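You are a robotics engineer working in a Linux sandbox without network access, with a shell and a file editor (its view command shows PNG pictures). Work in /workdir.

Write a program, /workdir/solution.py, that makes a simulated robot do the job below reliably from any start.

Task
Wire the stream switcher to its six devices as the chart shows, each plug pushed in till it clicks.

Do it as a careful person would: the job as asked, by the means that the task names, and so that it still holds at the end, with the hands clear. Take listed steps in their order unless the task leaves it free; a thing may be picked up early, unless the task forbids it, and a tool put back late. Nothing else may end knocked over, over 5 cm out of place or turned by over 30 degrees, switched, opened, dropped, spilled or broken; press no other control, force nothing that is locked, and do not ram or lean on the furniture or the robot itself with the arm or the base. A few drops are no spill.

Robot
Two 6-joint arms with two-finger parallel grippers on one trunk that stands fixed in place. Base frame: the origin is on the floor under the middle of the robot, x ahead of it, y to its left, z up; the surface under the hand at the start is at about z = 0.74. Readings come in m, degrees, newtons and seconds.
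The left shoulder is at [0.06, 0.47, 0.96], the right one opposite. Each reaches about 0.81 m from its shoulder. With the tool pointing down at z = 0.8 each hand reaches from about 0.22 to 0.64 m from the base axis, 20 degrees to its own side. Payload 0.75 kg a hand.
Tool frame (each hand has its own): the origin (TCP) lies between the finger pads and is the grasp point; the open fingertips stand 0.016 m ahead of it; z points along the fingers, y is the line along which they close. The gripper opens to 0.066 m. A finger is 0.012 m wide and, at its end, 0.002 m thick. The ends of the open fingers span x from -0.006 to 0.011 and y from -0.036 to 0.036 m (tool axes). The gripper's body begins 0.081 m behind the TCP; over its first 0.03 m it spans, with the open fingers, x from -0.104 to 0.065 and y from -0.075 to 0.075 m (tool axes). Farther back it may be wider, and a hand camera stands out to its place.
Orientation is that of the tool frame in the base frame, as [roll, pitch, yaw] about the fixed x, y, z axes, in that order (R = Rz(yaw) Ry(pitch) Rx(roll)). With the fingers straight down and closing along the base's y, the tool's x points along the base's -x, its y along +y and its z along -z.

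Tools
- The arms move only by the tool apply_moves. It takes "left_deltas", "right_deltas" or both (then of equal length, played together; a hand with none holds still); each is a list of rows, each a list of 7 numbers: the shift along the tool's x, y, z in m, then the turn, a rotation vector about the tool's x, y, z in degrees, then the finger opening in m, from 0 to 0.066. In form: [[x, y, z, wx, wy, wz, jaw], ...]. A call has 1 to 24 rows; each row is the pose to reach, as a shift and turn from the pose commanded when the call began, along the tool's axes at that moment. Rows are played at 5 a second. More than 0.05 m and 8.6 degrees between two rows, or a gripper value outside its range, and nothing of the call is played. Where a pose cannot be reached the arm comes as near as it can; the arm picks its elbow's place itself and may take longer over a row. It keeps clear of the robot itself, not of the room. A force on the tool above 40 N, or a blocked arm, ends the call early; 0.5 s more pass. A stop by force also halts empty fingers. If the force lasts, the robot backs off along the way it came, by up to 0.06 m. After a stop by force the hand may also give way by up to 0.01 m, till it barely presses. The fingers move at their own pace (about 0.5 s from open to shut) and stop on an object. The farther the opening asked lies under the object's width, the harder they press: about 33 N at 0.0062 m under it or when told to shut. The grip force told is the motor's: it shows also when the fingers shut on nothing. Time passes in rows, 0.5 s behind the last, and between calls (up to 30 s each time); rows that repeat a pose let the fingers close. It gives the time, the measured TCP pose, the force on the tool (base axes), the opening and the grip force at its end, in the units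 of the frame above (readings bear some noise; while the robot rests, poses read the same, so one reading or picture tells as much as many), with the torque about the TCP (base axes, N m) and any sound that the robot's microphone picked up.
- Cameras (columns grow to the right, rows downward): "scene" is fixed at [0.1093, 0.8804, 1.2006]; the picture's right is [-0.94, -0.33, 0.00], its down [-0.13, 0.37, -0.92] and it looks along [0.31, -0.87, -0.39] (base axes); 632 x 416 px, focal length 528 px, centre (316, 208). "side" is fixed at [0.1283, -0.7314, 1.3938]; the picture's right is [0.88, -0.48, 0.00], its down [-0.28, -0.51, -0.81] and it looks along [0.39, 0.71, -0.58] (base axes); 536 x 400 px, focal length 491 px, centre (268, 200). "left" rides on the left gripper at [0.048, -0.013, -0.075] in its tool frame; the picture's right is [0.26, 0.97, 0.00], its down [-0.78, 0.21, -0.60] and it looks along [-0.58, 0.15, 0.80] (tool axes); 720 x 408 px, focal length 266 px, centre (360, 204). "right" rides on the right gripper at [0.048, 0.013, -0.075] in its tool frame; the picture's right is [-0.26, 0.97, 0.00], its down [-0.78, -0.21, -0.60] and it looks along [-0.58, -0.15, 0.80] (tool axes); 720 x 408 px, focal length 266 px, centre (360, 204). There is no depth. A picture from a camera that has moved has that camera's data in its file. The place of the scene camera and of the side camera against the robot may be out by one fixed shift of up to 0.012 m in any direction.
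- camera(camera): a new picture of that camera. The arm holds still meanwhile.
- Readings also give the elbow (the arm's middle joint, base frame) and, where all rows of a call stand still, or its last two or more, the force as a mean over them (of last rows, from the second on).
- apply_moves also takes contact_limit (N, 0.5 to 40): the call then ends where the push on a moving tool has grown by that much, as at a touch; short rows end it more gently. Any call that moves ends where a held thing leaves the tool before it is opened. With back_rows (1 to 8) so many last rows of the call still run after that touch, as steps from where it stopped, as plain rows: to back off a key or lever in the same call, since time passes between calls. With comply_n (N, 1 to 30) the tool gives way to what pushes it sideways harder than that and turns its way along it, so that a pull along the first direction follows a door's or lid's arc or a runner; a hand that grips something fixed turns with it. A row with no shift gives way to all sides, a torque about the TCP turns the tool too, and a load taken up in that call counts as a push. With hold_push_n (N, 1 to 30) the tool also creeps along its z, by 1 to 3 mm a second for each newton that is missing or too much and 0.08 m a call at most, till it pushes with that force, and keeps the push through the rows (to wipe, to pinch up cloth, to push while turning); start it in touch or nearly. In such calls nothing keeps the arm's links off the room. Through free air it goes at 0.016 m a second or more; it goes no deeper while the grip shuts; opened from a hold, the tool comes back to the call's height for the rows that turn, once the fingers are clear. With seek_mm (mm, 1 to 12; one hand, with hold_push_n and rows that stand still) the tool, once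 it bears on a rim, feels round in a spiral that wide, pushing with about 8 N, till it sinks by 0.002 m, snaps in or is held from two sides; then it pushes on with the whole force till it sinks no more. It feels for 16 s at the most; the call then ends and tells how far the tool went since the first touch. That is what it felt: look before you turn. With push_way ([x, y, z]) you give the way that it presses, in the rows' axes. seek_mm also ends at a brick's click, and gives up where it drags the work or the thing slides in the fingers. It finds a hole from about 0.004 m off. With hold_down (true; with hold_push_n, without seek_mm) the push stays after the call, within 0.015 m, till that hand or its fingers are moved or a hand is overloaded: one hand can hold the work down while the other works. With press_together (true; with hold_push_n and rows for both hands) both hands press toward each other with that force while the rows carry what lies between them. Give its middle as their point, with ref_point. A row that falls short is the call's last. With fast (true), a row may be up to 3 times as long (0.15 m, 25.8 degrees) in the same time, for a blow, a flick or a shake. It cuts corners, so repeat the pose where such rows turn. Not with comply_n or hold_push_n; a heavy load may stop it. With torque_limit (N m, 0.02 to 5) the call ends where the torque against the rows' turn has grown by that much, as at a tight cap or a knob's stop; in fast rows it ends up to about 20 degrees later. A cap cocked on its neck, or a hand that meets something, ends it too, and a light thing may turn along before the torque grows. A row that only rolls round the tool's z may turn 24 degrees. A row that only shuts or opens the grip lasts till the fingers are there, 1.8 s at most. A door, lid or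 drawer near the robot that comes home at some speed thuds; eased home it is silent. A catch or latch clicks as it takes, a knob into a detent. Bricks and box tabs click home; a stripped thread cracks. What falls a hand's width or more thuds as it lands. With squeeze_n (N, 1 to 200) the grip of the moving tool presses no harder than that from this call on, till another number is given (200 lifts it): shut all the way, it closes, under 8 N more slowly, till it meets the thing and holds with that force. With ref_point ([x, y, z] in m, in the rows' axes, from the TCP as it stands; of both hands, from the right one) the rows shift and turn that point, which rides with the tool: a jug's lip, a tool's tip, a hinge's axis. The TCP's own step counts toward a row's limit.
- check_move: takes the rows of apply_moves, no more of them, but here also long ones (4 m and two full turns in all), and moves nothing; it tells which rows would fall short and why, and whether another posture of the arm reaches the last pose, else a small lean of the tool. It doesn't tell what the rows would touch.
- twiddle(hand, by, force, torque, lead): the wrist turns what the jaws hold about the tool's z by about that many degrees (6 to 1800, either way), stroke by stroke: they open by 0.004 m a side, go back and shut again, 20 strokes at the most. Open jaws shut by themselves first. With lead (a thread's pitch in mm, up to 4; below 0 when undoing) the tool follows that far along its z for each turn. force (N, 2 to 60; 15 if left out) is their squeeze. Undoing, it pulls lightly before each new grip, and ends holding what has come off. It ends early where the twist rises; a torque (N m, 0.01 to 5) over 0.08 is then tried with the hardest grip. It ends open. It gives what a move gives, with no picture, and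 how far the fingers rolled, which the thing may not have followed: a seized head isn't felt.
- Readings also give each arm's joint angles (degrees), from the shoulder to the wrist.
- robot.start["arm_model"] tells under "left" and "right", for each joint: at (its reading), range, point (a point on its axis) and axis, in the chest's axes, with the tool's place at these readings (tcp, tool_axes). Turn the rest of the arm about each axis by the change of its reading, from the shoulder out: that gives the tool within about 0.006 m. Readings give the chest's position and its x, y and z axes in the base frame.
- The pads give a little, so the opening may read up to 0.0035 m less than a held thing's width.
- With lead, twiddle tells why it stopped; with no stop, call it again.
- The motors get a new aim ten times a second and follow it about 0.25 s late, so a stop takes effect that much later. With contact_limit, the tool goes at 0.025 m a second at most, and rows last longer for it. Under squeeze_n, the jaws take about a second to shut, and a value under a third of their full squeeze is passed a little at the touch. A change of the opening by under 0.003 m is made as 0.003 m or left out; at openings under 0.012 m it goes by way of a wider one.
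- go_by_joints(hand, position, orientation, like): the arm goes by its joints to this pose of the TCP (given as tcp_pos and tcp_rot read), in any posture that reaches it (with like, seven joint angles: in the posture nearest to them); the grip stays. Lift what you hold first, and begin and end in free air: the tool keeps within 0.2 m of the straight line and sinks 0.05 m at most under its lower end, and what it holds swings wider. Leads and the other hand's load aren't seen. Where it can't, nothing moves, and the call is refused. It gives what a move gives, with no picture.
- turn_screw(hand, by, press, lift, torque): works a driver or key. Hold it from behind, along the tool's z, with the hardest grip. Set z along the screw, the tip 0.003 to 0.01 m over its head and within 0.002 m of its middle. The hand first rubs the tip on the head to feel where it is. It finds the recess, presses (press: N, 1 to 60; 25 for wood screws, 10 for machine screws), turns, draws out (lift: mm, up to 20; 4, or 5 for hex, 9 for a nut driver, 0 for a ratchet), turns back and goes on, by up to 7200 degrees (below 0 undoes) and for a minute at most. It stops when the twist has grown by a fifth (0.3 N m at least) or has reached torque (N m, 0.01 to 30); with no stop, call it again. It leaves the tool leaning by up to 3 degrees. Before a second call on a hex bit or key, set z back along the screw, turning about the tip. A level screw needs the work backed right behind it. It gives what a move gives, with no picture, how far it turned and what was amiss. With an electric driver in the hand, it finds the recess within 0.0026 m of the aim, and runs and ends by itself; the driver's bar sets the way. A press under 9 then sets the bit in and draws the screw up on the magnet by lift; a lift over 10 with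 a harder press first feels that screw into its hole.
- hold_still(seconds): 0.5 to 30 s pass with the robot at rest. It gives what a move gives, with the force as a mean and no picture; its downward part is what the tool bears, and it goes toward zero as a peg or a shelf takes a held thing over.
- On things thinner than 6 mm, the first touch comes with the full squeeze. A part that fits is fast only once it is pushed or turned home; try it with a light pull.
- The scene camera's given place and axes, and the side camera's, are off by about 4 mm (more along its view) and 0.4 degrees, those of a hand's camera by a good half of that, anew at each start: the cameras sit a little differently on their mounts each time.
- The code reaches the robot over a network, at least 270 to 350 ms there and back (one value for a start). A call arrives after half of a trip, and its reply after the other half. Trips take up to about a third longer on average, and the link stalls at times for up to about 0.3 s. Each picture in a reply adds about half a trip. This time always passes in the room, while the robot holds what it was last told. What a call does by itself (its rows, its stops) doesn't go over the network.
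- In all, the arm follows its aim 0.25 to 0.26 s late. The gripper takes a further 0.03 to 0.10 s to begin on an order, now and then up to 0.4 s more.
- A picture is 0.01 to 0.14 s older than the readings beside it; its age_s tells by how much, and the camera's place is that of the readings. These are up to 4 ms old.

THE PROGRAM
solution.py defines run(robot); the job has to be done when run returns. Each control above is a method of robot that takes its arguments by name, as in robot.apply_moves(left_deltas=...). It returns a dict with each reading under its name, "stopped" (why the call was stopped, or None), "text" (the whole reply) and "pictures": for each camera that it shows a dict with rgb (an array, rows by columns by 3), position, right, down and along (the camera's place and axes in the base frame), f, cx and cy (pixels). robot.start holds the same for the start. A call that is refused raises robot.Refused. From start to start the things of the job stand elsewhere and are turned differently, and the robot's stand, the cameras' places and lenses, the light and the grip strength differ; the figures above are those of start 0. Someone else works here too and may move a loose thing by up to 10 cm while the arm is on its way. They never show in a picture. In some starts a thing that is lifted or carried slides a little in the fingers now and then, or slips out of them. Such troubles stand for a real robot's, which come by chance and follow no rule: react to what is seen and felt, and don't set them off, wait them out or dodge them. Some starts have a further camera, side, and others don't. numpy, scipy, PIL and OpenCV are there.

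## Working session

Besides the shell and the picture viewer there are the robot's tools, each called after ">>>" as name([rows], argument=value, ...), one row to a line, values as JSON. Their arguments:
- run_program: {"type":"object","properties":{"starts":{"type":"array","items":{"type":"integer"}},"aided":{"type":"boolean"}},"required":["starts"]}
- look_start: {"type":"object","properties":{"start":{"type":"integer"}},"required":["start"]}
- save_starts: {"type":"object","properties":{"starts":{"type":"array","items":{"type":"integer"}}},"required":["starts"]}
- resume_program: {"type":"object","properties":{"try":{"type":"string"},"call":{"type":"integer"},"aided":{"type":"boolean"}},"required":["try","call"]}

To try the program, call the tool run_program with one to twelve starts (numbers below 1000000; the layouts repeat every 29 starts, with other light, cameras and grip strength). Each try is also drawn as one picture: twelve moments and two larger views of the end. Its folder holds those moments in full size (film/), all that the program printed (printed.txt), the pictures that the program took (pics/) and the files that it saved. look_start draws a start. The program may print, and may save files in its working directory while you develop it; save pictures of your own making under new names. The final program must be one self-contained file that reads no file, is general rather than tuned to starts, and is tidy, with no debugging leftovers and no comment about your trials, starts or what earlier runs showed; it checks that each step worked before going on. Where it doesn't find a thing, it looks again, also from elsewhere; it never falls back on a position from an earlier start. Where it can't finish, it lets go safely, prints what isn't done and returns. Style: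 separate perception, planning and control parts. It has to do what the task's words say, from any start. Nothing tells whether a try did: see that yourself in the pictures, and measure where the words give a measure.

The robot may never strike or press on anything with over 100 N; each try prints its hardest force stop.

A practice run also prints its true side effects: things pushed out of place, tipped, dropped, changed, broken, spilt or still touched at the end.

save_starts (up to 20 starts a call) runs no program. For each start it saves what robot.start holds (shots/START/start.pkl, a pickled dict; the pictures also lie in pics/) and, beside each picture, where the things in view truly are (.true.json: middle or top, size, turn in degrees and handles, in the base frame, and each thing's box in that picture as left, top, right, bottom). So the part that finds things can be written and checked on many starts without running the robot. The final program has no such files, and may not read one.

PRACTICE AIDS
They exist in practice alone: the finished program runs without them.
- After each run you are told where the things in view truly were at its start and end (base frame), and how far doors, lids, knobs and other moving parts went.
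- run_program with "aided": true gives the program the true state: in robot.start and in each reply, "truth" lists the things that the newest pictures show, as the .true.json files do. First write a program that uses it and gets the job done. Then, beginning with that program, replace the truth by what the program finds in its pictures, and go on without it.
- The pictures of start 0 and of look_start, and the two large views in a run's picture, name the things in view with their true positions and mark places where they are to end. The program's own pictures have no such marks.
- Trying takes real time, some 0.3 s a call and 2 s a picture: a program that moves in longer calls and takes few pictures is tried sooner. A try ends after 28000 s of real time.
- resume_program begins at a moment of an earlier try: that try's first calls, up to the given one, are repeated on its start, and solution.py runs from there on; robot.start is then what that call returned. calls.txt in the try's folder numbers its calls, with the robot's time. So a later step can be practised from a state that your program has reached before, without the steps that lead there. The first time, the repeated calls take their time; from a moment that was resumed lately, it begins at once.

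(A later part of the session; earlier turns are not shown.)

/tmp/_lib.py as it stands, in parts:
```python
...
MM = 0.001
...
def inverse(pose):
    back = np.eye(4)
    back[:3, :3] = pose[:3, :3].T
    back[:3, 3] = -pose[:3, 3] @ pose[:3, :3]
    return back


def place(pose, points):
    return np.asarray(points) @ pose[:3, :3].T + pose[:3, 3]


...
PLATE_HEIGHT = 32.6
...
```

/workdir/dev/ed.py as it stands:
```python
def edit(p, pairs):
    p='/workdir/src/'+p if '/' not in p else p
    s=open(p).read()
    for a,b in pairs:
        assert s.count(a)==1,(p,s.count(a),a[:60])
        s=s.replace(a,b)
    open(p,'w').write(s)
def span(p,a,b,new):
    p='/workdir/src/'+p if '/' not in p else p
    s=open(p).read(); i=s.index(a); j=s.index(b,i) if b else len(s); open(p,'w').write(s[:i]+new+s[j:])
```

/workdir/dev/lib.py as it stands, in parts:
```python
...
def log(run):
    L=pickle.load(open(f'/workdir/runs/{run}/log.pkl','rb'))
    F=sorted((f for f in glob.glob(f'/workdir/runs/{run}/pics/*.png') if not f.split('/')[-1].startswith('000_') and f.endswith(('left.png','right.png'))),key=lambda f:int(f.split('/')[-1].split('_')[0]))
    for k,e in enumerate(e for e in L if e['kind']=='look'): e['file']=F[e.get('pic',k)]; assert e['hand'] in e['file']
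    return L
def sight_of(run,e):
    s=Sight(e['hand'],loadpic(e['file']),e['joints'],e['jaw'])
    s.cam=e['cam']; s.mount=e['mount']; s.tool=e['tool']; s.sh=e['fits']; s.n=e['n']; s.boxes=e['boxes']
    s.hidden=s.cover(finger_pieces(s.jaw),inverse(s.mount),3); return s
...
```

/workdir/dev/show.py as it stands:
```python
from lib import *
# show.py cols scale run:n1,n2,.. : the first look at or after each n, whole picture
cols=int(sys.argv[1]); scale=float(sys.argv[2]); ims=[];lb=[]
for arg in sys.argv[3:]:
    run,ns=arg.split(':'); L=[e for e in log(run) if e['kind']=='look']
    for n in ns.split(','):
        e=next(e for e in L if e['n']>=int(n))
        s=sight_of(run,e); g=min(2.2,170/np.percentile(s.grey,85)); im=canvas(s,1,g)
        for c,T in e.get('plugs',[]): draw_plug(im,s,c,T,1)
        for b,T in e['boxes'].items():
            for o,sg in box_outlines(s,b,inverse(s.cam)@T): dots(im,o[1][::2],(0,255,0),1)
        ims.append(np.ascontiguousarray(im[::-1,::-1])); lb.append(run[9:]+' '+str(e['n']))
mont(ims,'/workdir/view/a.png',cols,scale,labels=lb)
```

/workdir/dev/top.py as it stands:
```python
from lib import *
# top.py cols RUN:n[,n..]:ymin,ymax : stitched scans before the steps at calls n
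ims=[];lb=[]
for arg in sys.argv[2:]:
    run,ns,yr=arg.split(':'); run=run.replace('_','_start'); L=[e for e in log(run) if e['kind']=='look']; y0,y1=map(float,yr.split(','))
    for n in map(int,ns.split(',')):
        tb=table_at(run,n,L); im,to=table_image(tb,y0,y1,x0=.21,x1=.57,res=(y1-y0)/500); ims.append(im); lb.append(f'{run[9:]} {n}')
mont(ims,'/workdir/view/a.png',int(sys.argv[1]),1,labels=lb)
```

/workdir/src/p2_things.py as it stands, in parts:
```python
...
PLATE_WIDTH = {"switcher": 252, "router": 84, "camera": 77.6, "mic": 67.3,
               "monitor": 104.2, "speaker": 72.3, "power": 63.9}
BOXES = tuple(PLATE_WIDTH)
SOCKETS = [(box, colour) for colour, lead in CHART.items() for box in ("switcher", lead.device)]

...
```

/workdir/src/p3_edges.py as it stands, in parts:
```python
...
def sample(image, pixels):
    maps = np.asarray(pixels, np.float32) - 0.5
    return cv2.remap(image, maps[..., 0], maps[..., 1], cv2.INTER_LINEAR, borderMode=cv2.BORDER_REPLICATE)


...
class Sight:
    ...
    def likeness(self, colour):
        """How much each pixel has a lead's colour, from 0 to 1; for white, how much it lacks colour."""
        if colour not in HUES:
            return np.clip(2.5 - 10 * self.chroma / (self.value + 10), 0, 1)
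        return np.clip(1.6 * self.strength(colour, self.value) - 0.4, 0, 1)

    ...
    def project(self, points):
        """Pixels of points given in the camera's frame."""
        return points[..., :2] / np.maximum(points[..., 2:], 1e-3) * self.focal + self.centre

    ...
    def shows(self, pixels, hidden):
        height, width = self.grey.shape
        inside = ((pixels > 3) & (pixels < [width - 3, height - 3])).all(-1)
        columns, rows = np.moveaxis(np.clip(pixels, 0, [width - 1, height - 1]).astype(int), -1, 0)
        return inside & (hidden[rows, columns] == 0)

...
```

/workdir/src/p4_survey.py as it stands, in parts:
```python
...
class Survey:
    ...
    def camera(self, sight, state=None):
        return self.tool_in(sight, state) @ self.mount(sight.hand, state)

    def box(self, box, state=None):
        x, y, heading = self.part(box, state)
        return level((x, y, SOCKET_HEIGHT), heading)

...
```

```bash
cd /workdir && grep -h '^boxes' runs/022_start112/dbg.txt runs/022_start83/dbg.txt; sed -n '1,/^boxes/p' runs/022_start112/dbg.txt | grep look; cat src/p4*.py
```

```text
boxes {'switcher': [542.0, 144.0, 4.0], 'router': [564.0, 545.0, 1.0], 'camera': [560.0, 439.0, 1.0], 'monitor': [573.0, -57.0, 1.0], 'power': [567.0, 339.0, 3.0], 'speaker': [575.0, -167.0, 1.0], 'mic': [546.0, -261.0, 2.0]}
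boxes {'switcher': [540.0, 142.0, 4.0], 'router': [564.0, 543.0, 1.0], 'camera': [559.0, 437.0, 1.0], 'mic': [566.0, 336.0, 1.0], 'monitor': [570.0, -59.0, 1.0], 'speaker': [571.0, -169.0, 1.0], 'power': [542.0, -263.0, 0.0]}
  look 2 {}  
  look 4 {}  
  look 8 {}  
  look 12 {'swi': 1.0, 'rou': 1.0, 'cam': 1.0, 'pow': 0.79}  
  look 16 {'swi': 1.0, 'cam': 1.0, 'pow': 0.72}  
  look 21 {'swi': 1.0, 'rou': 1.0, 'cam': 1.0, 'pow': 0.77}  
  look 25 {'swi': 1.0, 'rou': 1.0, 'cam': 1.0, 'pow': 0.8}  
  look 28 {'swi': 1.0, 'mon': 1.0}  
  look 30 {'swi': 1.0, 'pow': 0.81}  
  look 32 {'cam': 1.0, 'pow': 0.77}  
  look 34 {'rou': 1.0, 'cam': 1.0}  
  look 39 {}  
  look 45 {'swi': 1.0, 'mon': 1.0, 'spe': 1.0}  
  look 49 {'swi': 1.0, 'mon': 0.98, 'spe': 1.0}  
  look 55 {'swi': 1.0, 'mon': 1.0, 'spe': 1.0}  
  look 61 {'swi': 1.0, 'mon': 1.0, 'spe': 0.98, 'mic': 0.83}  
  look 69 {'swi': 1.0, 'mon': 1.0, 'spe': 1.0}  
  look 71 {'mon': 1.0, 'spe': 1.0, 'mic': 0.88}  


# ---------------------------------------------------------------- perception: arms and boxes

class Survey:
    """Running estimate of how each arm's readings err and of where the boxes stand.

    For each arm: an offset for every joint, the camera's misplacement on the hand, and a small
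    rest that holds only near the present pose. For each box: x, y and heading.
    """

    ARM_SPREAD = np.r_[[1.2 * DEG] * 3, [3 * DEG] * 3, [2.5 * MM] * 3, [0.3 * DEG] * 3,
                       [0.6 * MM] * 3, [0.2 * DEG] * 3]
    UNKNOWN = np.array([0.1, 0.1, 6 * DEG])

    def __init__(self, chains, mounts):
        self.chains, self.mounts = chains, mounts
        self.index = {hand: np.arange(18) + 18 * k for k, hand in enumerate(HANDS)}
        self.index.update({box: np.arange(3) + 36 + 3 * k for k, box in enumerate(BOXES)})
        spread = np.r_[self.ARM_SPREAD, self.ARM_SPREAD, np.tile(self.UNKNOWN, len(BOXES)), 2 * MM]
        self.estimate = Estimate(np.zeros(len(spread)), np.diag(spread ** 2))
        self.known, self.locked, self.filled = [], set(), set()
        self.last_joints = {}

    def part(self, name, state=None):
        return (self.estimate.value if state is None else state)[self.index[name]]

    def correction(self, hand, joints, state=None):
        """The frames before and behind a read tool pose that make it the true one."""
        state = self.estimate.value if state is None else state
        errors, chain = self.part(hand, state), self.chains[hand]
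        before = chain.forward(joints + errors[:6]) @ inverse(chain.forward(joints))
        before[2, 3] += state[-1]
        return before, twist(errors[12:])

    def tool(self, hand, joints, read_pose, state=None):
        before, behind = self.correction(hand, joints, state)
        return before @ read_pose @ behind

    def joints_for(self, hand, goal, near):
        """The joint readings at which the tool truly is at a goal, and by how much they miss it."""
        errors = self.part(hand)
        goal = frame((0, 0, -self.estimate.value[-1])) @ goal @ inverse(twist(errors[12:]))
        joints, miss = self.chains[hand].solve(goal, near + errors[:6])
        return joints - errors[:6], miss

    def mount(self, hand, state=None):
        return twist(self.part(hand, state)[6:12]) @ self.mounts[hand]

    def tool_in(self, sight, state=None):
        return self.tool(sight.hand, sight.joints, sight.read_pose @ inverse(self.mounts[sight.hand]), state)

    def camera(self, sight, state=None):
        return self.tool_in(sight, state) @ self.mount(sight.hand, state)

    def box(self, box, state=None):
        x, y, heading = self.part(box, state)
        return level((x, y, SOCKET_HEIGHT), heading)

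    def socket(self, box, colour):
        return self.box(box) @ frame((0, socket_offsets(box)[colour] * MM, 0))

    def fronts(self, ys):
        """How far ahead the row of boxes begins, at some sideways places."""
        fronts = np.full(np.shape(ys), self.part("switcher")[0] + 0.03)
        for box in self.known:
            x, y, heading = self.part(box)
            beside = abs(ys - y) < PLATE_WIDTH[box] * MM / 2 + 0.012
            fronts = np.where(beside, np.minimum(fronts, x - (ys - y) * heading), fronts)
        return fronts

    def loosened(self, box, spread, pose=None):
        """The estimate with more doubt about a box, which may also be given a new pose."""
        value, doubt = self.estimate.value.copy(), self.estimate.spread.copy()
        doubt[self.index[box], self.index[box]] += np.square(spread)
        if pose is not None:
            value[self.index[box]] = pose
        return Estimate(value, doubt)

    def filled_mask(self, sight):
        """Mask of the plugs that are in their sockets."""
        pieces = [place(self.socket(box, colour), piece) for box, colour in self.filled
                  for piece in plug_pieces(colour)[:2]]
        return sight.cover(pieces, inverse(self.camera(sight)), 4)

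    def begin(self, sight):
        """Mask the fingers in a new picture and let the arm's local error fade with its travel."""
        travel = abs(sight.joints - self.last_joints.get(sight.hand, sight.joints)).max()
        self.last_joints[sight.hand] = sight.joints
        keep, local = np.exp(-0.15 - travel / (25 * DEG)), self.index[sight.hand][12:]
        value, spread = self.estimate
        value[local] *= keep
        spread[local] *= keep
        spread[:, local] *= keep
        spread[local, local] += (1 - keep ** 2) * self.ARM_SPREAD[12:] ** 2
        sight.hidden = sight.cover(finger_pieces(sight.jaw), inverse(self.mount(sight.hand)), 3)

    def fit_fingers(self, sight):
        """Find where the camera sits on its hand from the outline of the open, empty fingers."""
        pieces = finger_pieces(sight.jaw)

        def edges_of(poses, reach):
            hidden = sight.cover(pieces[2:], poses[0], 8)
            outlines = [sight.outline(piece, poses[0], 5) for piece in pieces[:2]]
            return [join([sight.edges(sight.grey, [part[outline[0][:, 2] > -0.015] for part in outline],
                                      hidden, reach, -1) for outline in outlines])]

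        estimate, [(good, expected)] = fit_edges(
            sight, self.estimate, lambda state: [inverse(self.mount(sight.hand, state))], edges_of,
            (16, 10, 6, 3, 2), free=self.index[sight.hand][6:12])
        if good > 0.7 * expected:
            self.estimate = estimate
        return good > 0.7 * expected

    def spots(self, sight):
        """Possible sockets as rows of x, y, area and pixel."""
        spots, camera = sight.dark_spots(), self.camera(sight)
        rays = sight.rays(spots[:, :2]) @ camera[:3, :3].T
        spots, rays = spots[rays[:, 2] < -0.15], rays[rays[:, 2] < -0.15]
        depth = (SOCKET_HEIGHT - camera[2, 3]) / rays[:, 2]
        area = spots[:, 2] * (depth / sight.focal) ** 2 / abs(rays[:, 0])
        return np.c_[camera[:2, 3] + depth[:, None] * rays[:, :2], area, spots[:, :2]]

    def fit_boxes(self, sight, boxes, prior, reaches, edges_of=None, start=None):
        def poses_of(state):
            world = inverse(self.camera(sight, state))
            return [world @ self.box(box, state) for box in boxes]

        def plate_edges(poses, reach):
            return [box_edges(sight, box, pose, reach) for box, pose in zip(boxes, poses)]

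        free = np.r_[np.concatenate([self.index[name] for name in [sight.hand, *boxes]]), -1]
        return fit_edges(sight, prior, poses_of, edges_of or plate_edges, reaches, start, free)

    def lock(self, sight):
        """First fix of an arm, on the switcher's row of sockets."""
        spots = self.spots(sight)
        for pose, pairs in switcher_guesses(spots)[:4]:
            prior = self.estimate if self.known else self.loosened("switcher", np.zeros(3), pose)
            points = np.repeat([(0, socket_offsets("switcher")[colour] * MM, 0) for colour in pairs], 2, 0)
            pixels = np.repeat(spots[list(pairs.values()), 3:], 2, 0)
            marks = Edges(points, pixels, np.tile(np.eye(2), (len(pairs), 1)), len(points))
            rough, _ = self.fit_boxes(sight, ["switcher"], prior, (200, 30, 8), lambda poses, reach: [marks])
            fine, [(good, expected)] = self.fit_boxes(sight, ["switcher"], prior, (6, 4, 2.5, 2), start=rough.value)
            if good > 70 and good > 0.75 * expected:
                self.estimate, self.known = fine, self.known or ["switcher"]
                self.locked.add(sight.hand)
                return True
        return False

    def tally(self, sight, box, state=None):
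        """Edge points found and expected on a box's sockets, on its plate's long edges and on its two ends."""
        pose = inverse(self.camera(sight, state)) @ self.box(box, state)
        (plate, sign), *sockets = box_outlines(sight, box, pose)
        ends = np.trunc(1.001 * plate[0][:, 1] / (PLATE_WIDTH[box] * MM / 2))
        found = [join([sight.edges(sight.grey, outline, sight.hidden, 2, -1) for outline, _ in sockets])]
        found += [sight.edges(sight.grey, [part[ends == end] for part in plate], sight.hidden, 2, sign)
                  for end in (0, 1, -1)]
        return np.array([(sight.agreement(edges, pose), edges.expected) for edges in found]).T

    def share(self, sight, box, state=None):
        """How well a box fits a picture, from 0 to 1; its many long edges do not outweigh the rest."""
        good, expected = self.tally(sight, box, state)
        weights = np.minimum(expected, (20, 25, 7, 7))
        return weights @ (good / np.maximum(expected, 1)) / max(weights.sum(), 7)

    def update(self, sight):
        """Refine everything from the known boxes in a picture; returns how well each one fits."""
        counts = {box: self.tally(sight, box)[1].sum() for box in self.known}
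        boxes = [box for box in self.known if counts[box] >= 8]
        shares = {}
        while boxes:
            estimate, _ = self.fit_boxes(sight, boxes, self.estimate, (6, 3, 2))
            shares.update({box: self.share(sight, box, estimate.value) for box in boxes})
            worst = min(boxes, key=shares.get)
            if shares[worst] > 0.8:
                self.estimate = estimate
                break
            boxes.remove(worst)
        for box in shares:
            if shares[box] < 0.88 and counts[box] >= 20:
                shares[box] = self.refind(sight, box, max(0.9, shares[box] + 0.1)) or shares[box]
        return shares

    def follow(self, sight, box, moves, spread, least=0.55):
        """Find a box that may have made one of some moves (x, y, heading); returns how well it fits, or 0."""
        best = least, None
        for move in moves:
            prior = self.loosened(box, spread, self.part(box) + move)
            estimate, [(good, _)] = self.fit_boxes(sight, [box], prior, (7, 4, 2.5, 2))
            share = self.share(sight, box, estimate.value) * (good >= 7)
            if share > best[0] + 0.05 * (best[1] is not None):
                best = share, estimate
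            if share > 0.95:
                break
        if best[1] is None:
            return 0
        self.estimate = best[1]
        return best[0]

    def refind(self, sight, box, least):
        """Look for a box round its last place, and wherever a dark spot could be one of its sockets."""
        moves = [(x * MM, y * MM, 0) for x, y in product((0, 9, -9, 18), (0, 5, -5, 11, -11))]
        others = [self.socket(other, colour)[:2, 3] for other, colour in SOCKETS if other in set(self.known) - {box}]
        for colour, (x, y, area, *_) in product(socket_offsets(box), self.spots(sight)):
            if abs(np.log(area / socket_area(colour))) < 0.6 and all(length(other - (x, y)) > 0.012 for other in others):
                moves += self.moves_to(box, colour, x, y, (self.part(box)[2], *np.radians([0, 10, -10, 20, -20])))
        return self.follow(sight, box, moves, (3 * MM, 3 * MM, 4 * DEG), least)

    def moves_to(self, box, colour, x, y, headings):
        """The moves by which a box could have brought one of its sockets to a place."""
        middle = (0, -socket_offsets(box)[colour] * MM, 0)
        moves = [np.r_[place(level((x, y, 0), heading), middle)[:2], heading] - self.part(box) for heading in headings]
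        return [move for move in moves if length(move[:2]) < 0.115 and (box != "switcher" or abs(move[1]) < 0.035)]

    def discover(self, sight, boxes):
        """Look for devices by their socket and plate, anywhere along the switcher's row."""
        spots = self.spots(sight)
        for box in boxes:
            colour, = socket_offsets(box)
            row = self.part("switcher")
            taken = [(self.box(other)[1, 3], PLATE_WIDTH[other] * MM / 2) for other in self.known]
            best = 0.8, None
            for x, y, area, *_ in spots:
                if abs(x - row[0]) > 0.13 or abs(np.log(area / socket_area(colour))) > 0.6:
                    continue
                if any(abs(y - middle) < half for middle, half in taken):
                    continue
                estimate, _ = self.fit_boxes(sight, [box], self.loosened(box, self.UNKNOWN, (x, y, 0)), (5, 3, 2))
                good, expected = self.tally(sight, box, estimate.value)[:, :2 if box == "router" else 4]
                best = max(best, ((good / np.maximum(expected, 3)).min(), estimate), key=lambda entry: entry[0])
            if best[1] is not None:
                self.estimate = best[1]
                self.known.append(box)


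def box_outlines(sight, box, pose):
    """Outlines of a box's plate and sockets, each with the sign of its edge."""
    if box == "router":
        rim = sight.outline(section((PLATE_WIDTH[box], ROUTER_FRONT)), pose, 5)
        top = (rim[0][:, 2] > 0) & (abs(rim[0][:, 1]) < 0.45 * PLATE_WIDTH[box] * MM)
        outlines = [([part[top] for part in rim], -1)]
    else:
        outlines = [(sight.outline(section((PLATE_WIDTH[box], PLATE_HEIGHT)), pose, 4), 1)]
    for colour, offset in socket_offsets(box).items():
        outlines.append((sight.outline(section(CHART[colour].socket, -0.3, offset), pose, 2.5), -1))
    return outlines


def box_edges(sight, box, pose, reach):
    return join([sight.edges(sight.grey, outline, sight.hidden, reach, sign)
                 for outline, sign in box_outlines(sight, box, pose)])


def switcher_guesses(spots):
    """Ways in which dark spots could be the switcher's sockets, best first: (pose, spot of each lead)."""
    colours = sorted(CHART, key=lambda colour: CHART[colour].port)
    areas = np.array([socket_area(colour) for colour in colours])
    pitch, guesses = PORT_PITCH * MM, {}
    for first, second, gap in product(spots, spots, range(2, 6)):
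        step = (second[:2] - first[:2]) / gap
        if not (0.7 * pitch < -step[1] < 1.5 * pitch and abs(step[0]) < 0.3 * abs(step[1])):
            continue
        for port in range(6 - gap):
            places = first[:2] + np.outer(np.arange(6) - port, step)
            sizes = np.log(spots[:, 2] / (areas[:, None] * (step @ step) / pitch ** 2))
            match = np.exp(-0.5 * ((length(places[:, None] - spots[:, :2]) / 0.005) ** 2 + (sizes / 0.6) ** 2))
            pairs = {colour: row.argmax() for colour, row in zip(colours, match) if row.max() > 0.2}
            if len(pairs) >= 4:
                pose = np.r_[places.mean(0), np.arctan2(step[0], -step[1])]
                guesses[tuple(pairs.items())] = match.max(1).sum(), pose, pairs
    return [guess[1:] for guess in sorted(guesses.values(), key=lambda guess: -guess[0])]
```

View /workdir/runs/022_start112/film.png

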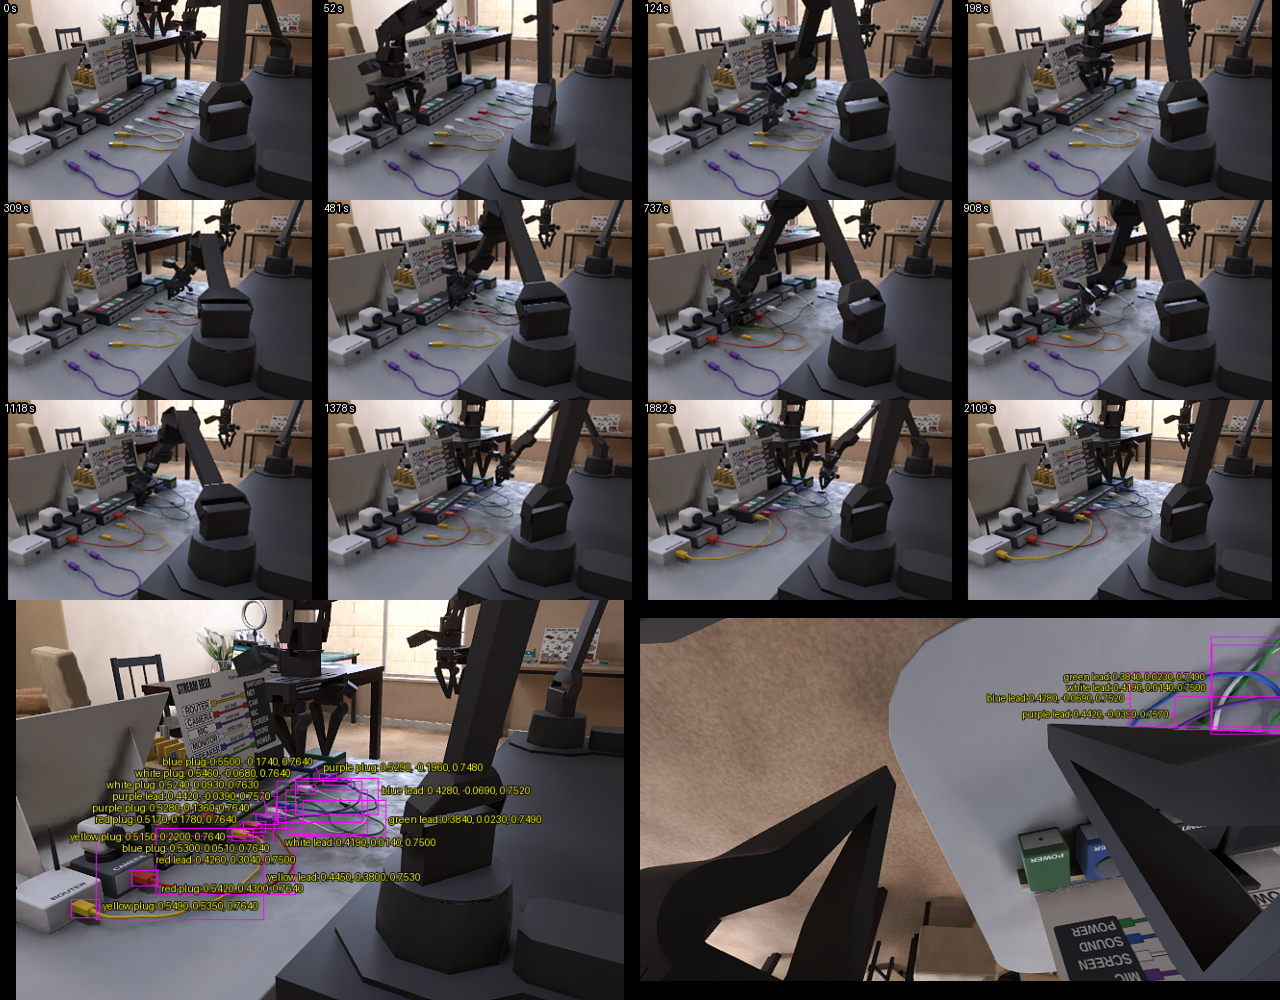

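```bash
cd /workdir/dev && cat > t45.py <<'E'
from lib import *
import collections
R=collections.defaultdict(list)
for run in sorted(glob.glob('/workdir/runs/02[02]_start*')):
    run=run.split('/')[-1]
    if run.endswith(('54','112')): continue
    L=[e for e in log(run) if e['kind']=='look' and e['n']<70 and e['fits'] and not e.get('scan')]
    for e in L:
        s=sight_of(run,e)
        for b,T in e['boxes'].items():
            if b=='switcher' or e['fits'].get(b,0)<.9: continue
            pts=MM*np.array([(x,y,PLATE_HEIGHT/2+3) for x in (3,6,9) for y in np.linspace(-25,25,21)])
            px=s.project(place(inverse(s.cam)@T,pts)); ok=s.shows(px,s.hidden)
            if ok.mean()<.5: continue
            R[b].append([sample(s.likeness(c),px[None])[0][ok].mean() for c in ('green','blue')])
for b,v in R.items(): v=np.array(v); print(b,len(v),'green',np.percentile(v[:,0],[0,5,50,95,100]).round(2),'blue',np.percentile(v[:,1],[0,5,50,95,100]).round(2))
E
python3 t45.py; sed -n '/def likeness/,/def /p' ../src/p3_edges.py; python3 show.py 3 0.6 022_start112:8,12,61,69,71 2>&1 | tail -2
```

```text
router 66 green [0. 0. 0. 0. 0.] blue [0. 0. 0. 0. 0.]
camera 79 green [0. 0. 0. 0. 0.] blue [0. 0. 0. 0. 0.]
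mic 61 green [0. 0. 0. 0. 0.] blue [0. 0. 0. 0. 0.]
speaker 87 green [0. 0. 0. 0. 0.] blue [0.74 0.77 0.84 0.89 0.93]
monitor 73 green [0. 0. 0. 0. 0.] blue [0. 0. 0. 0. 0.]
power 44 green [0.03 0.11 0.45 0.52 0.53] blue [0. 0. 0. 0. 0.]
    def likeness(self, colour):
        """How much each pixel has a lead's colour, from 0 to 1; for white, how much it lacks colour."""
        if colour not in HUES:
            return np.clip(2.5 - 10 * self.chroma / (self.value + 10), 0, 1)
        return np.clip(1.6 * self.strength(colour, self.value) - 0.4, 0, 1)

    def other_leads(self, colour):
```

View /workdir/view/a.png

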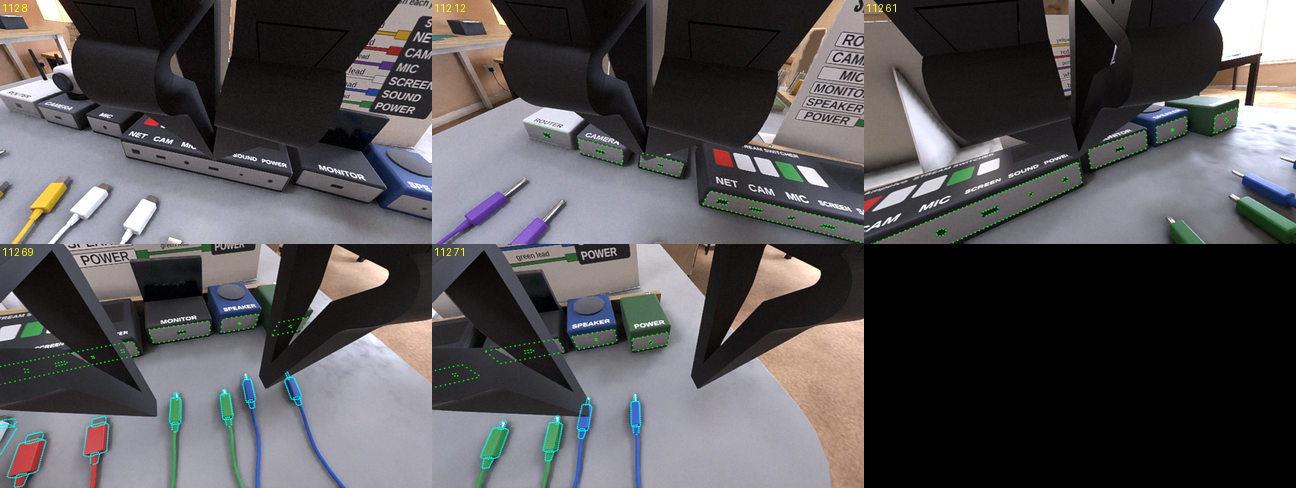

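```bash
cd /workdir && python3 - <<'E'
import sys; sys.path.insert(0,'dev')
from ed import *
edit('p2_things.py',[('BOXES = tuple(PLATE_WIDTH)\n','CASINGS = {"speaker": "blue", "power": "green"}\nBOXES = tuple(PLATE_WIDTH)\n')])
edit('p4_survey.py',[('''        """Look for devices by their socket and plate, anywhere along the switcher's row."""''','''        """Look for devices by their socket, plate and casing, anywhere along the switcher's row."""'''),
('''                best = max(best, ((good / np.maximum(expected, 3)).min(), estimate), key=lambda entry: entry[0])
''','''                if has_casing(sight, box, inverse(self.camera(sight, estimate.value)) @ self.box(box, estimate.value)):
                    best = max(best, ((good / np.maximum(expected, 3)).min(), estimate), key=lambda entry: entry[0])
'''),
('''def box_edges(sight, box, pose, reach):''','''def has_casing(sight, box, pose):
    """Whether the casing over a plate is seen to have a device's colour."""
    top = MM * np.array(list(product((3, 6, 9), range(-25, 26, 2), [PLATE_HEIGHT / 2 + 3])))
    pixels = sight.project(place(pose, top))
    pixels = pixels[sight.shows(pixels, sight.hidden)]
    return len(pixels) > 25 and all((sample(sight.likeness(colour), pixels[None]).mean() > 0.03) == (owner == box)
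                                    for owner, colour in CASINGS.items())


def box_edges(sight, box, pose, reach):''')])
E
cd dev; python3 top.py 3 022_70:244,309,335,385,672,694,756:-0.3,0.35
```

```text
(no output)
```

View /workdir/view/a.png

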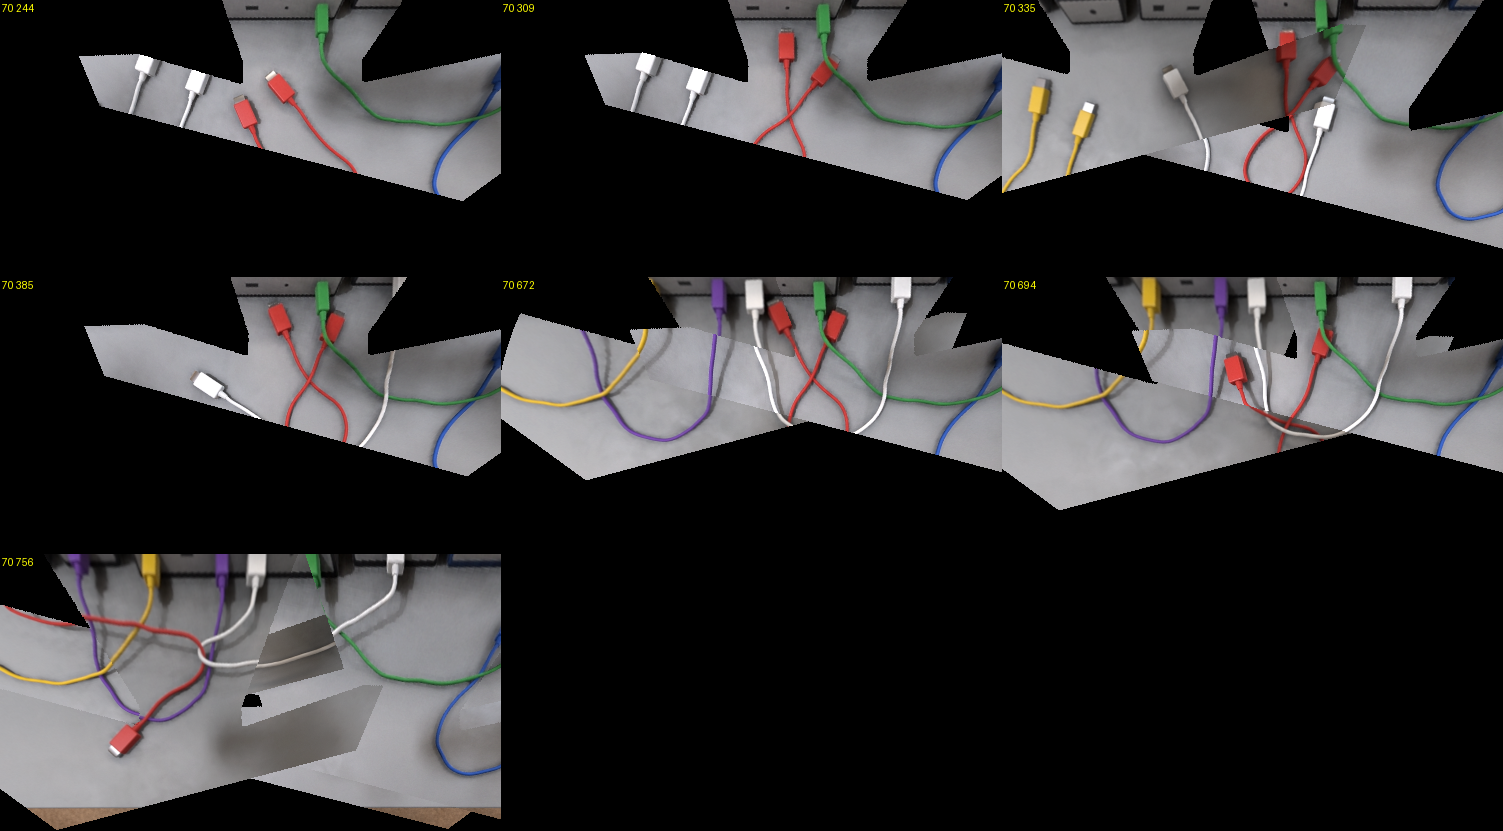

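```bash
cd /workdir/dev; python3 top.py 3 022_81:149,173,197,249,531,569,611,672,750,796,817,859:-0.35,0.25
```

```text
Traceback (most recent call last):
  File "/workdir/dev/top.py", line 7, in <module>
    tb=table_at(run,n,L); im,to=table_image(tb,y0,y1,x0=.21,x1=.57,res=(y1-y0)/500); ims.append(im); lb.append(f'{run[9:]} {n}')
  File "/workdir/dev/lib.py", line 80, in table_at
    S=new_survey(start(int(run.split('start')[1])%29)); e=next((x for x in L if x['n']>es[-1]['n']),es[-1])
                                                                                                    ~~^^^^
IndexError: list index out of range
```

View /workdir/view/a.png

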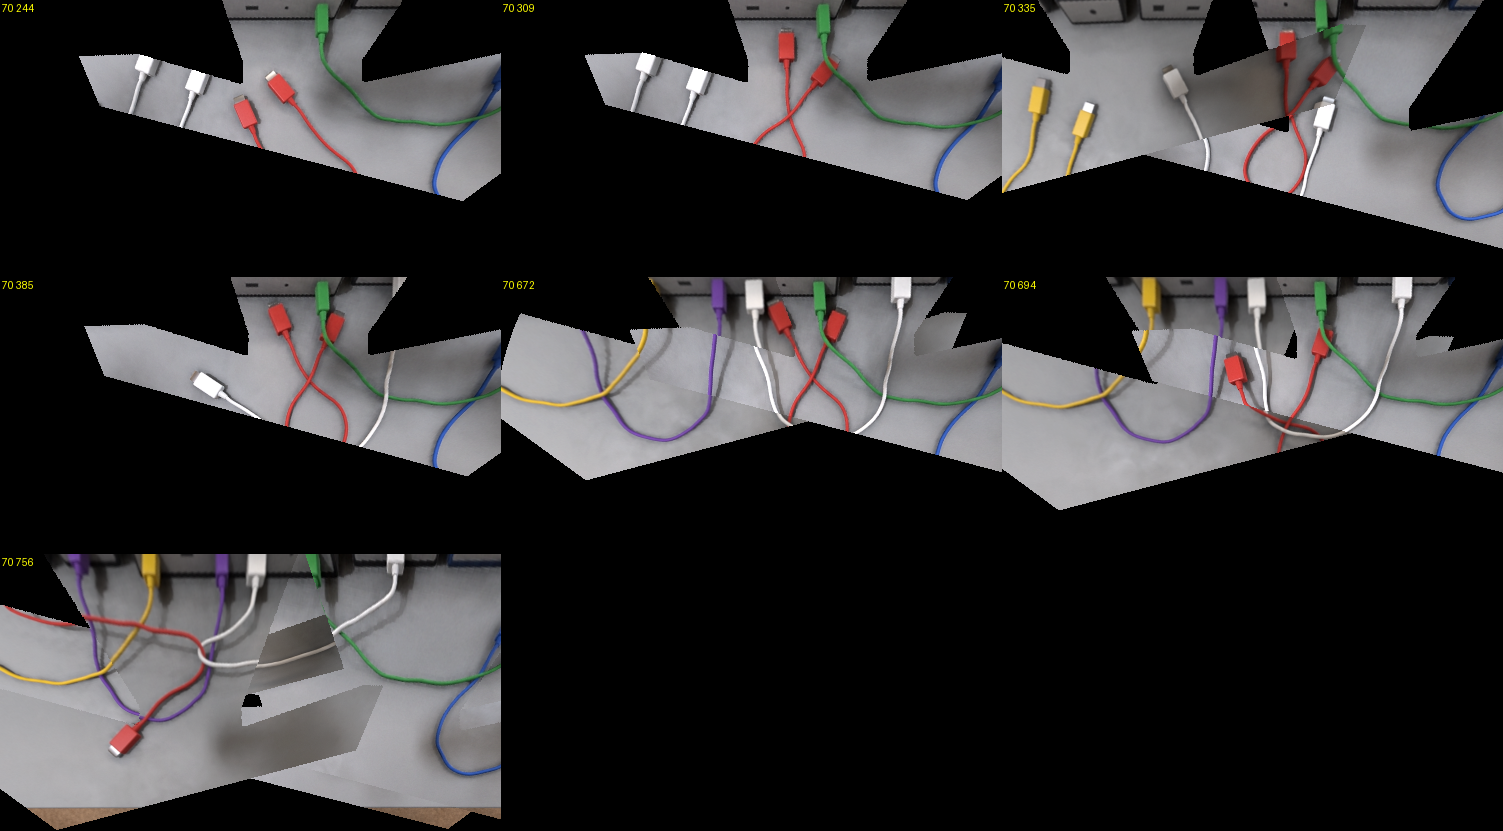

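```bash
cd /workdir/dev; python3 top.py 3 022_81:149,173,197,249,531,569,611,672,750,796,817,910:-0.35,0.25 && echo ok
```

```text
ok
```

View /workdir/view/a.png

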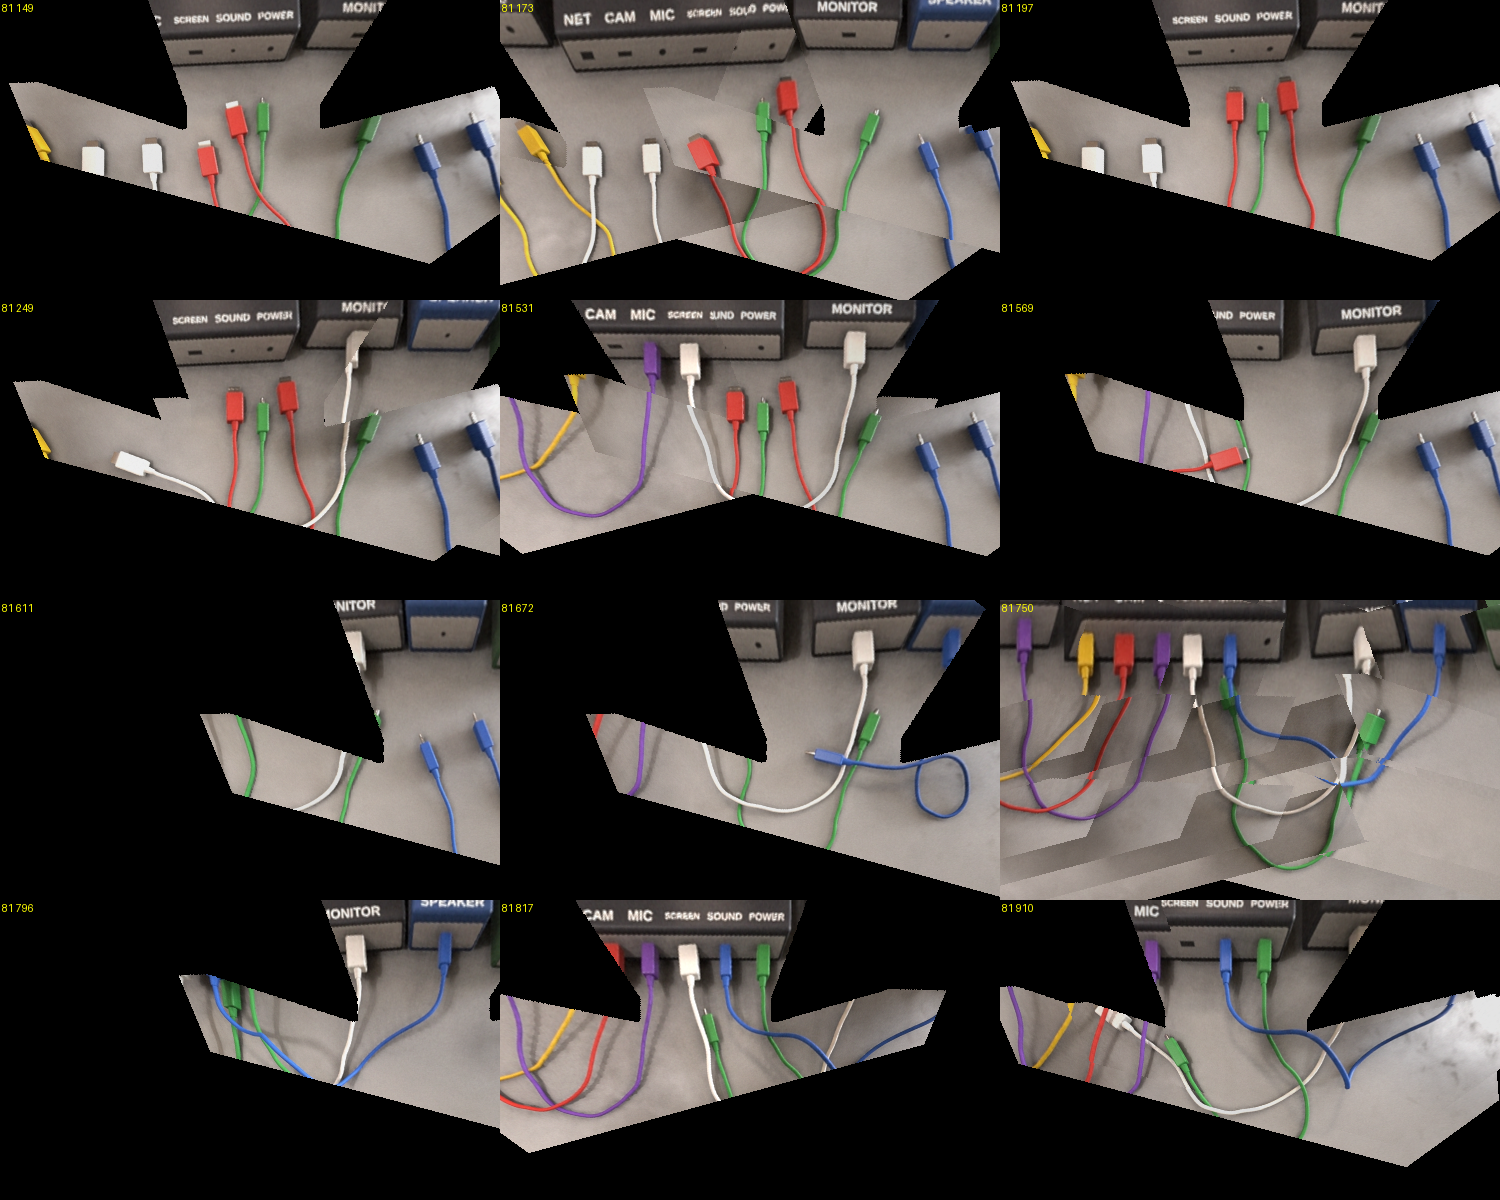

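```bash
cd /workdir; sed -n '/== #531/,/== #750/p' runs/022_start81/dbg.txt | grep -E '^  map|^==|^!!' | cut -c1-200; echo; sed -n '/== #503/,/== #716/p' runs/022_start110/dbg.txt | grep -E '^  map|^==|^!!' | cut -c1-200; cd dev;  python3 top.py 3 022_83:303,326,346,536,578,622,663,682,730,771,791,813:-0.2,0.45 && echo ok
```

```text
== #531 camera r(459,-31,1) z746 s1.00 l lean28 back18 gap7 pull0 
  map r(471,-93,8) b(398,-258,22) b(422,-320,29) g(445,-65,0) g(432,-198,-21) | red bg
  map r(385,-37,-72)* b(399,-259,22)* b(423,-322,30)* g(432,-200,-23)* | red bg
== #569 switcher r(385,-37,-72) z747 s0.98 l lean31 back18 gap7 pull0 
  map b(399,-259,22) b(423,-322,30) g(432,-200,-23) | blue g
  map b(398,-259,21)* b(424,-324,20)* g(432,-200,-23) | blue g
== #611 spot b(424,-324,20) z746 s1.00 r lean13 back18 gap7 pull0 b(397,-121,0)
  map b(398,-259,21) b(397,-121,0) g(432,-200,-23) | blue g
  map b(396,-114,30)* b(398,-259,21) g(432,-199,-22)* | blue g
  map b(396,-114,31)* b(394,-263,-40)* g(432,-199,-22)* | blue g
== #631 speaker b(394,-263,-40) z746 s1.00 r lean31 back18 gap7 pull0 
  map b(396,-114,31) g(432,-199,-22) | blue g
  map b(387,-127,75)* g(431,-199,-22)* | blue g
== #672 switcher b(387,-127,75) z746 s1.00 r lean25 back18 gap7 pull0 
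  map g(431,-199,-22) | green 
!! #750 search green False
== #750 switcher g(431,-199,-22) z747 s1.00 r lean31 back18 gap4 pull0 

== #503 camera r(460,-31,0) z746 s1.00 l lean25 back18 gap7 pull0 
  map r(447,-88,10) b(398,-257,25) b(424,-323,25) g(433,-199,-20) g(460,-64,1) | red bg
  map r(432,-27,-66)* b(398,-257,24)* b(424,-323,23)* g(432,-198,-17)* | red bg
== #545 switcher r(432,-27,-66) z747 s0.97 l lean31 back18 gap7 pull0 
  map b(398,-257,24) b(424,-323,23) g(432,-198,-17) | blue g
  map b(398,-258,21)* b(424,-323,21)* g(432,-198,-17) | blue g
== #590 spot b(424,-323,21) z746 s1.00 r lean13 back18 gap7 pull0 b(395,-121,0)
  map b(398,-258,21) b(395,-121,0) g(432,-198,-17) | blue g
  map b(394,-114,31)* b(398,-258,21) g(432,-199,-20)* | blue g
  map b(394,-113,31)* b(393,-261,-39)* g(432,-199,-20)* | blue g
== #610 speaker b(393,-261,-39) z745 s1.00 r lean31 back18 gap7 pull0 
  map b(394,-113,31) g(432,-199,-20) | blue g
  map b(386,-126,75)* g(433,-199,-21)* | blue g
== #653 switcher b(386,-126,75) z746 s1.00 r lean25 back18 gap7 pull0 
  map g(433,-199,-21) | green 
!! #703 search green True
== #703 drag g(394,-37,16) z746 s0.00 r lean25 back0 gap7 pull0 g(302,-62,7)
  map g(432,-199,-21) g(480,-2,24) | green 
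  map g(406,-46,10)* g(433,-199,-23)* | green 
== #716 switcher g(406,-46,10) z746 s1.00 r lean31 back18 gap7 pull8 
ok
```

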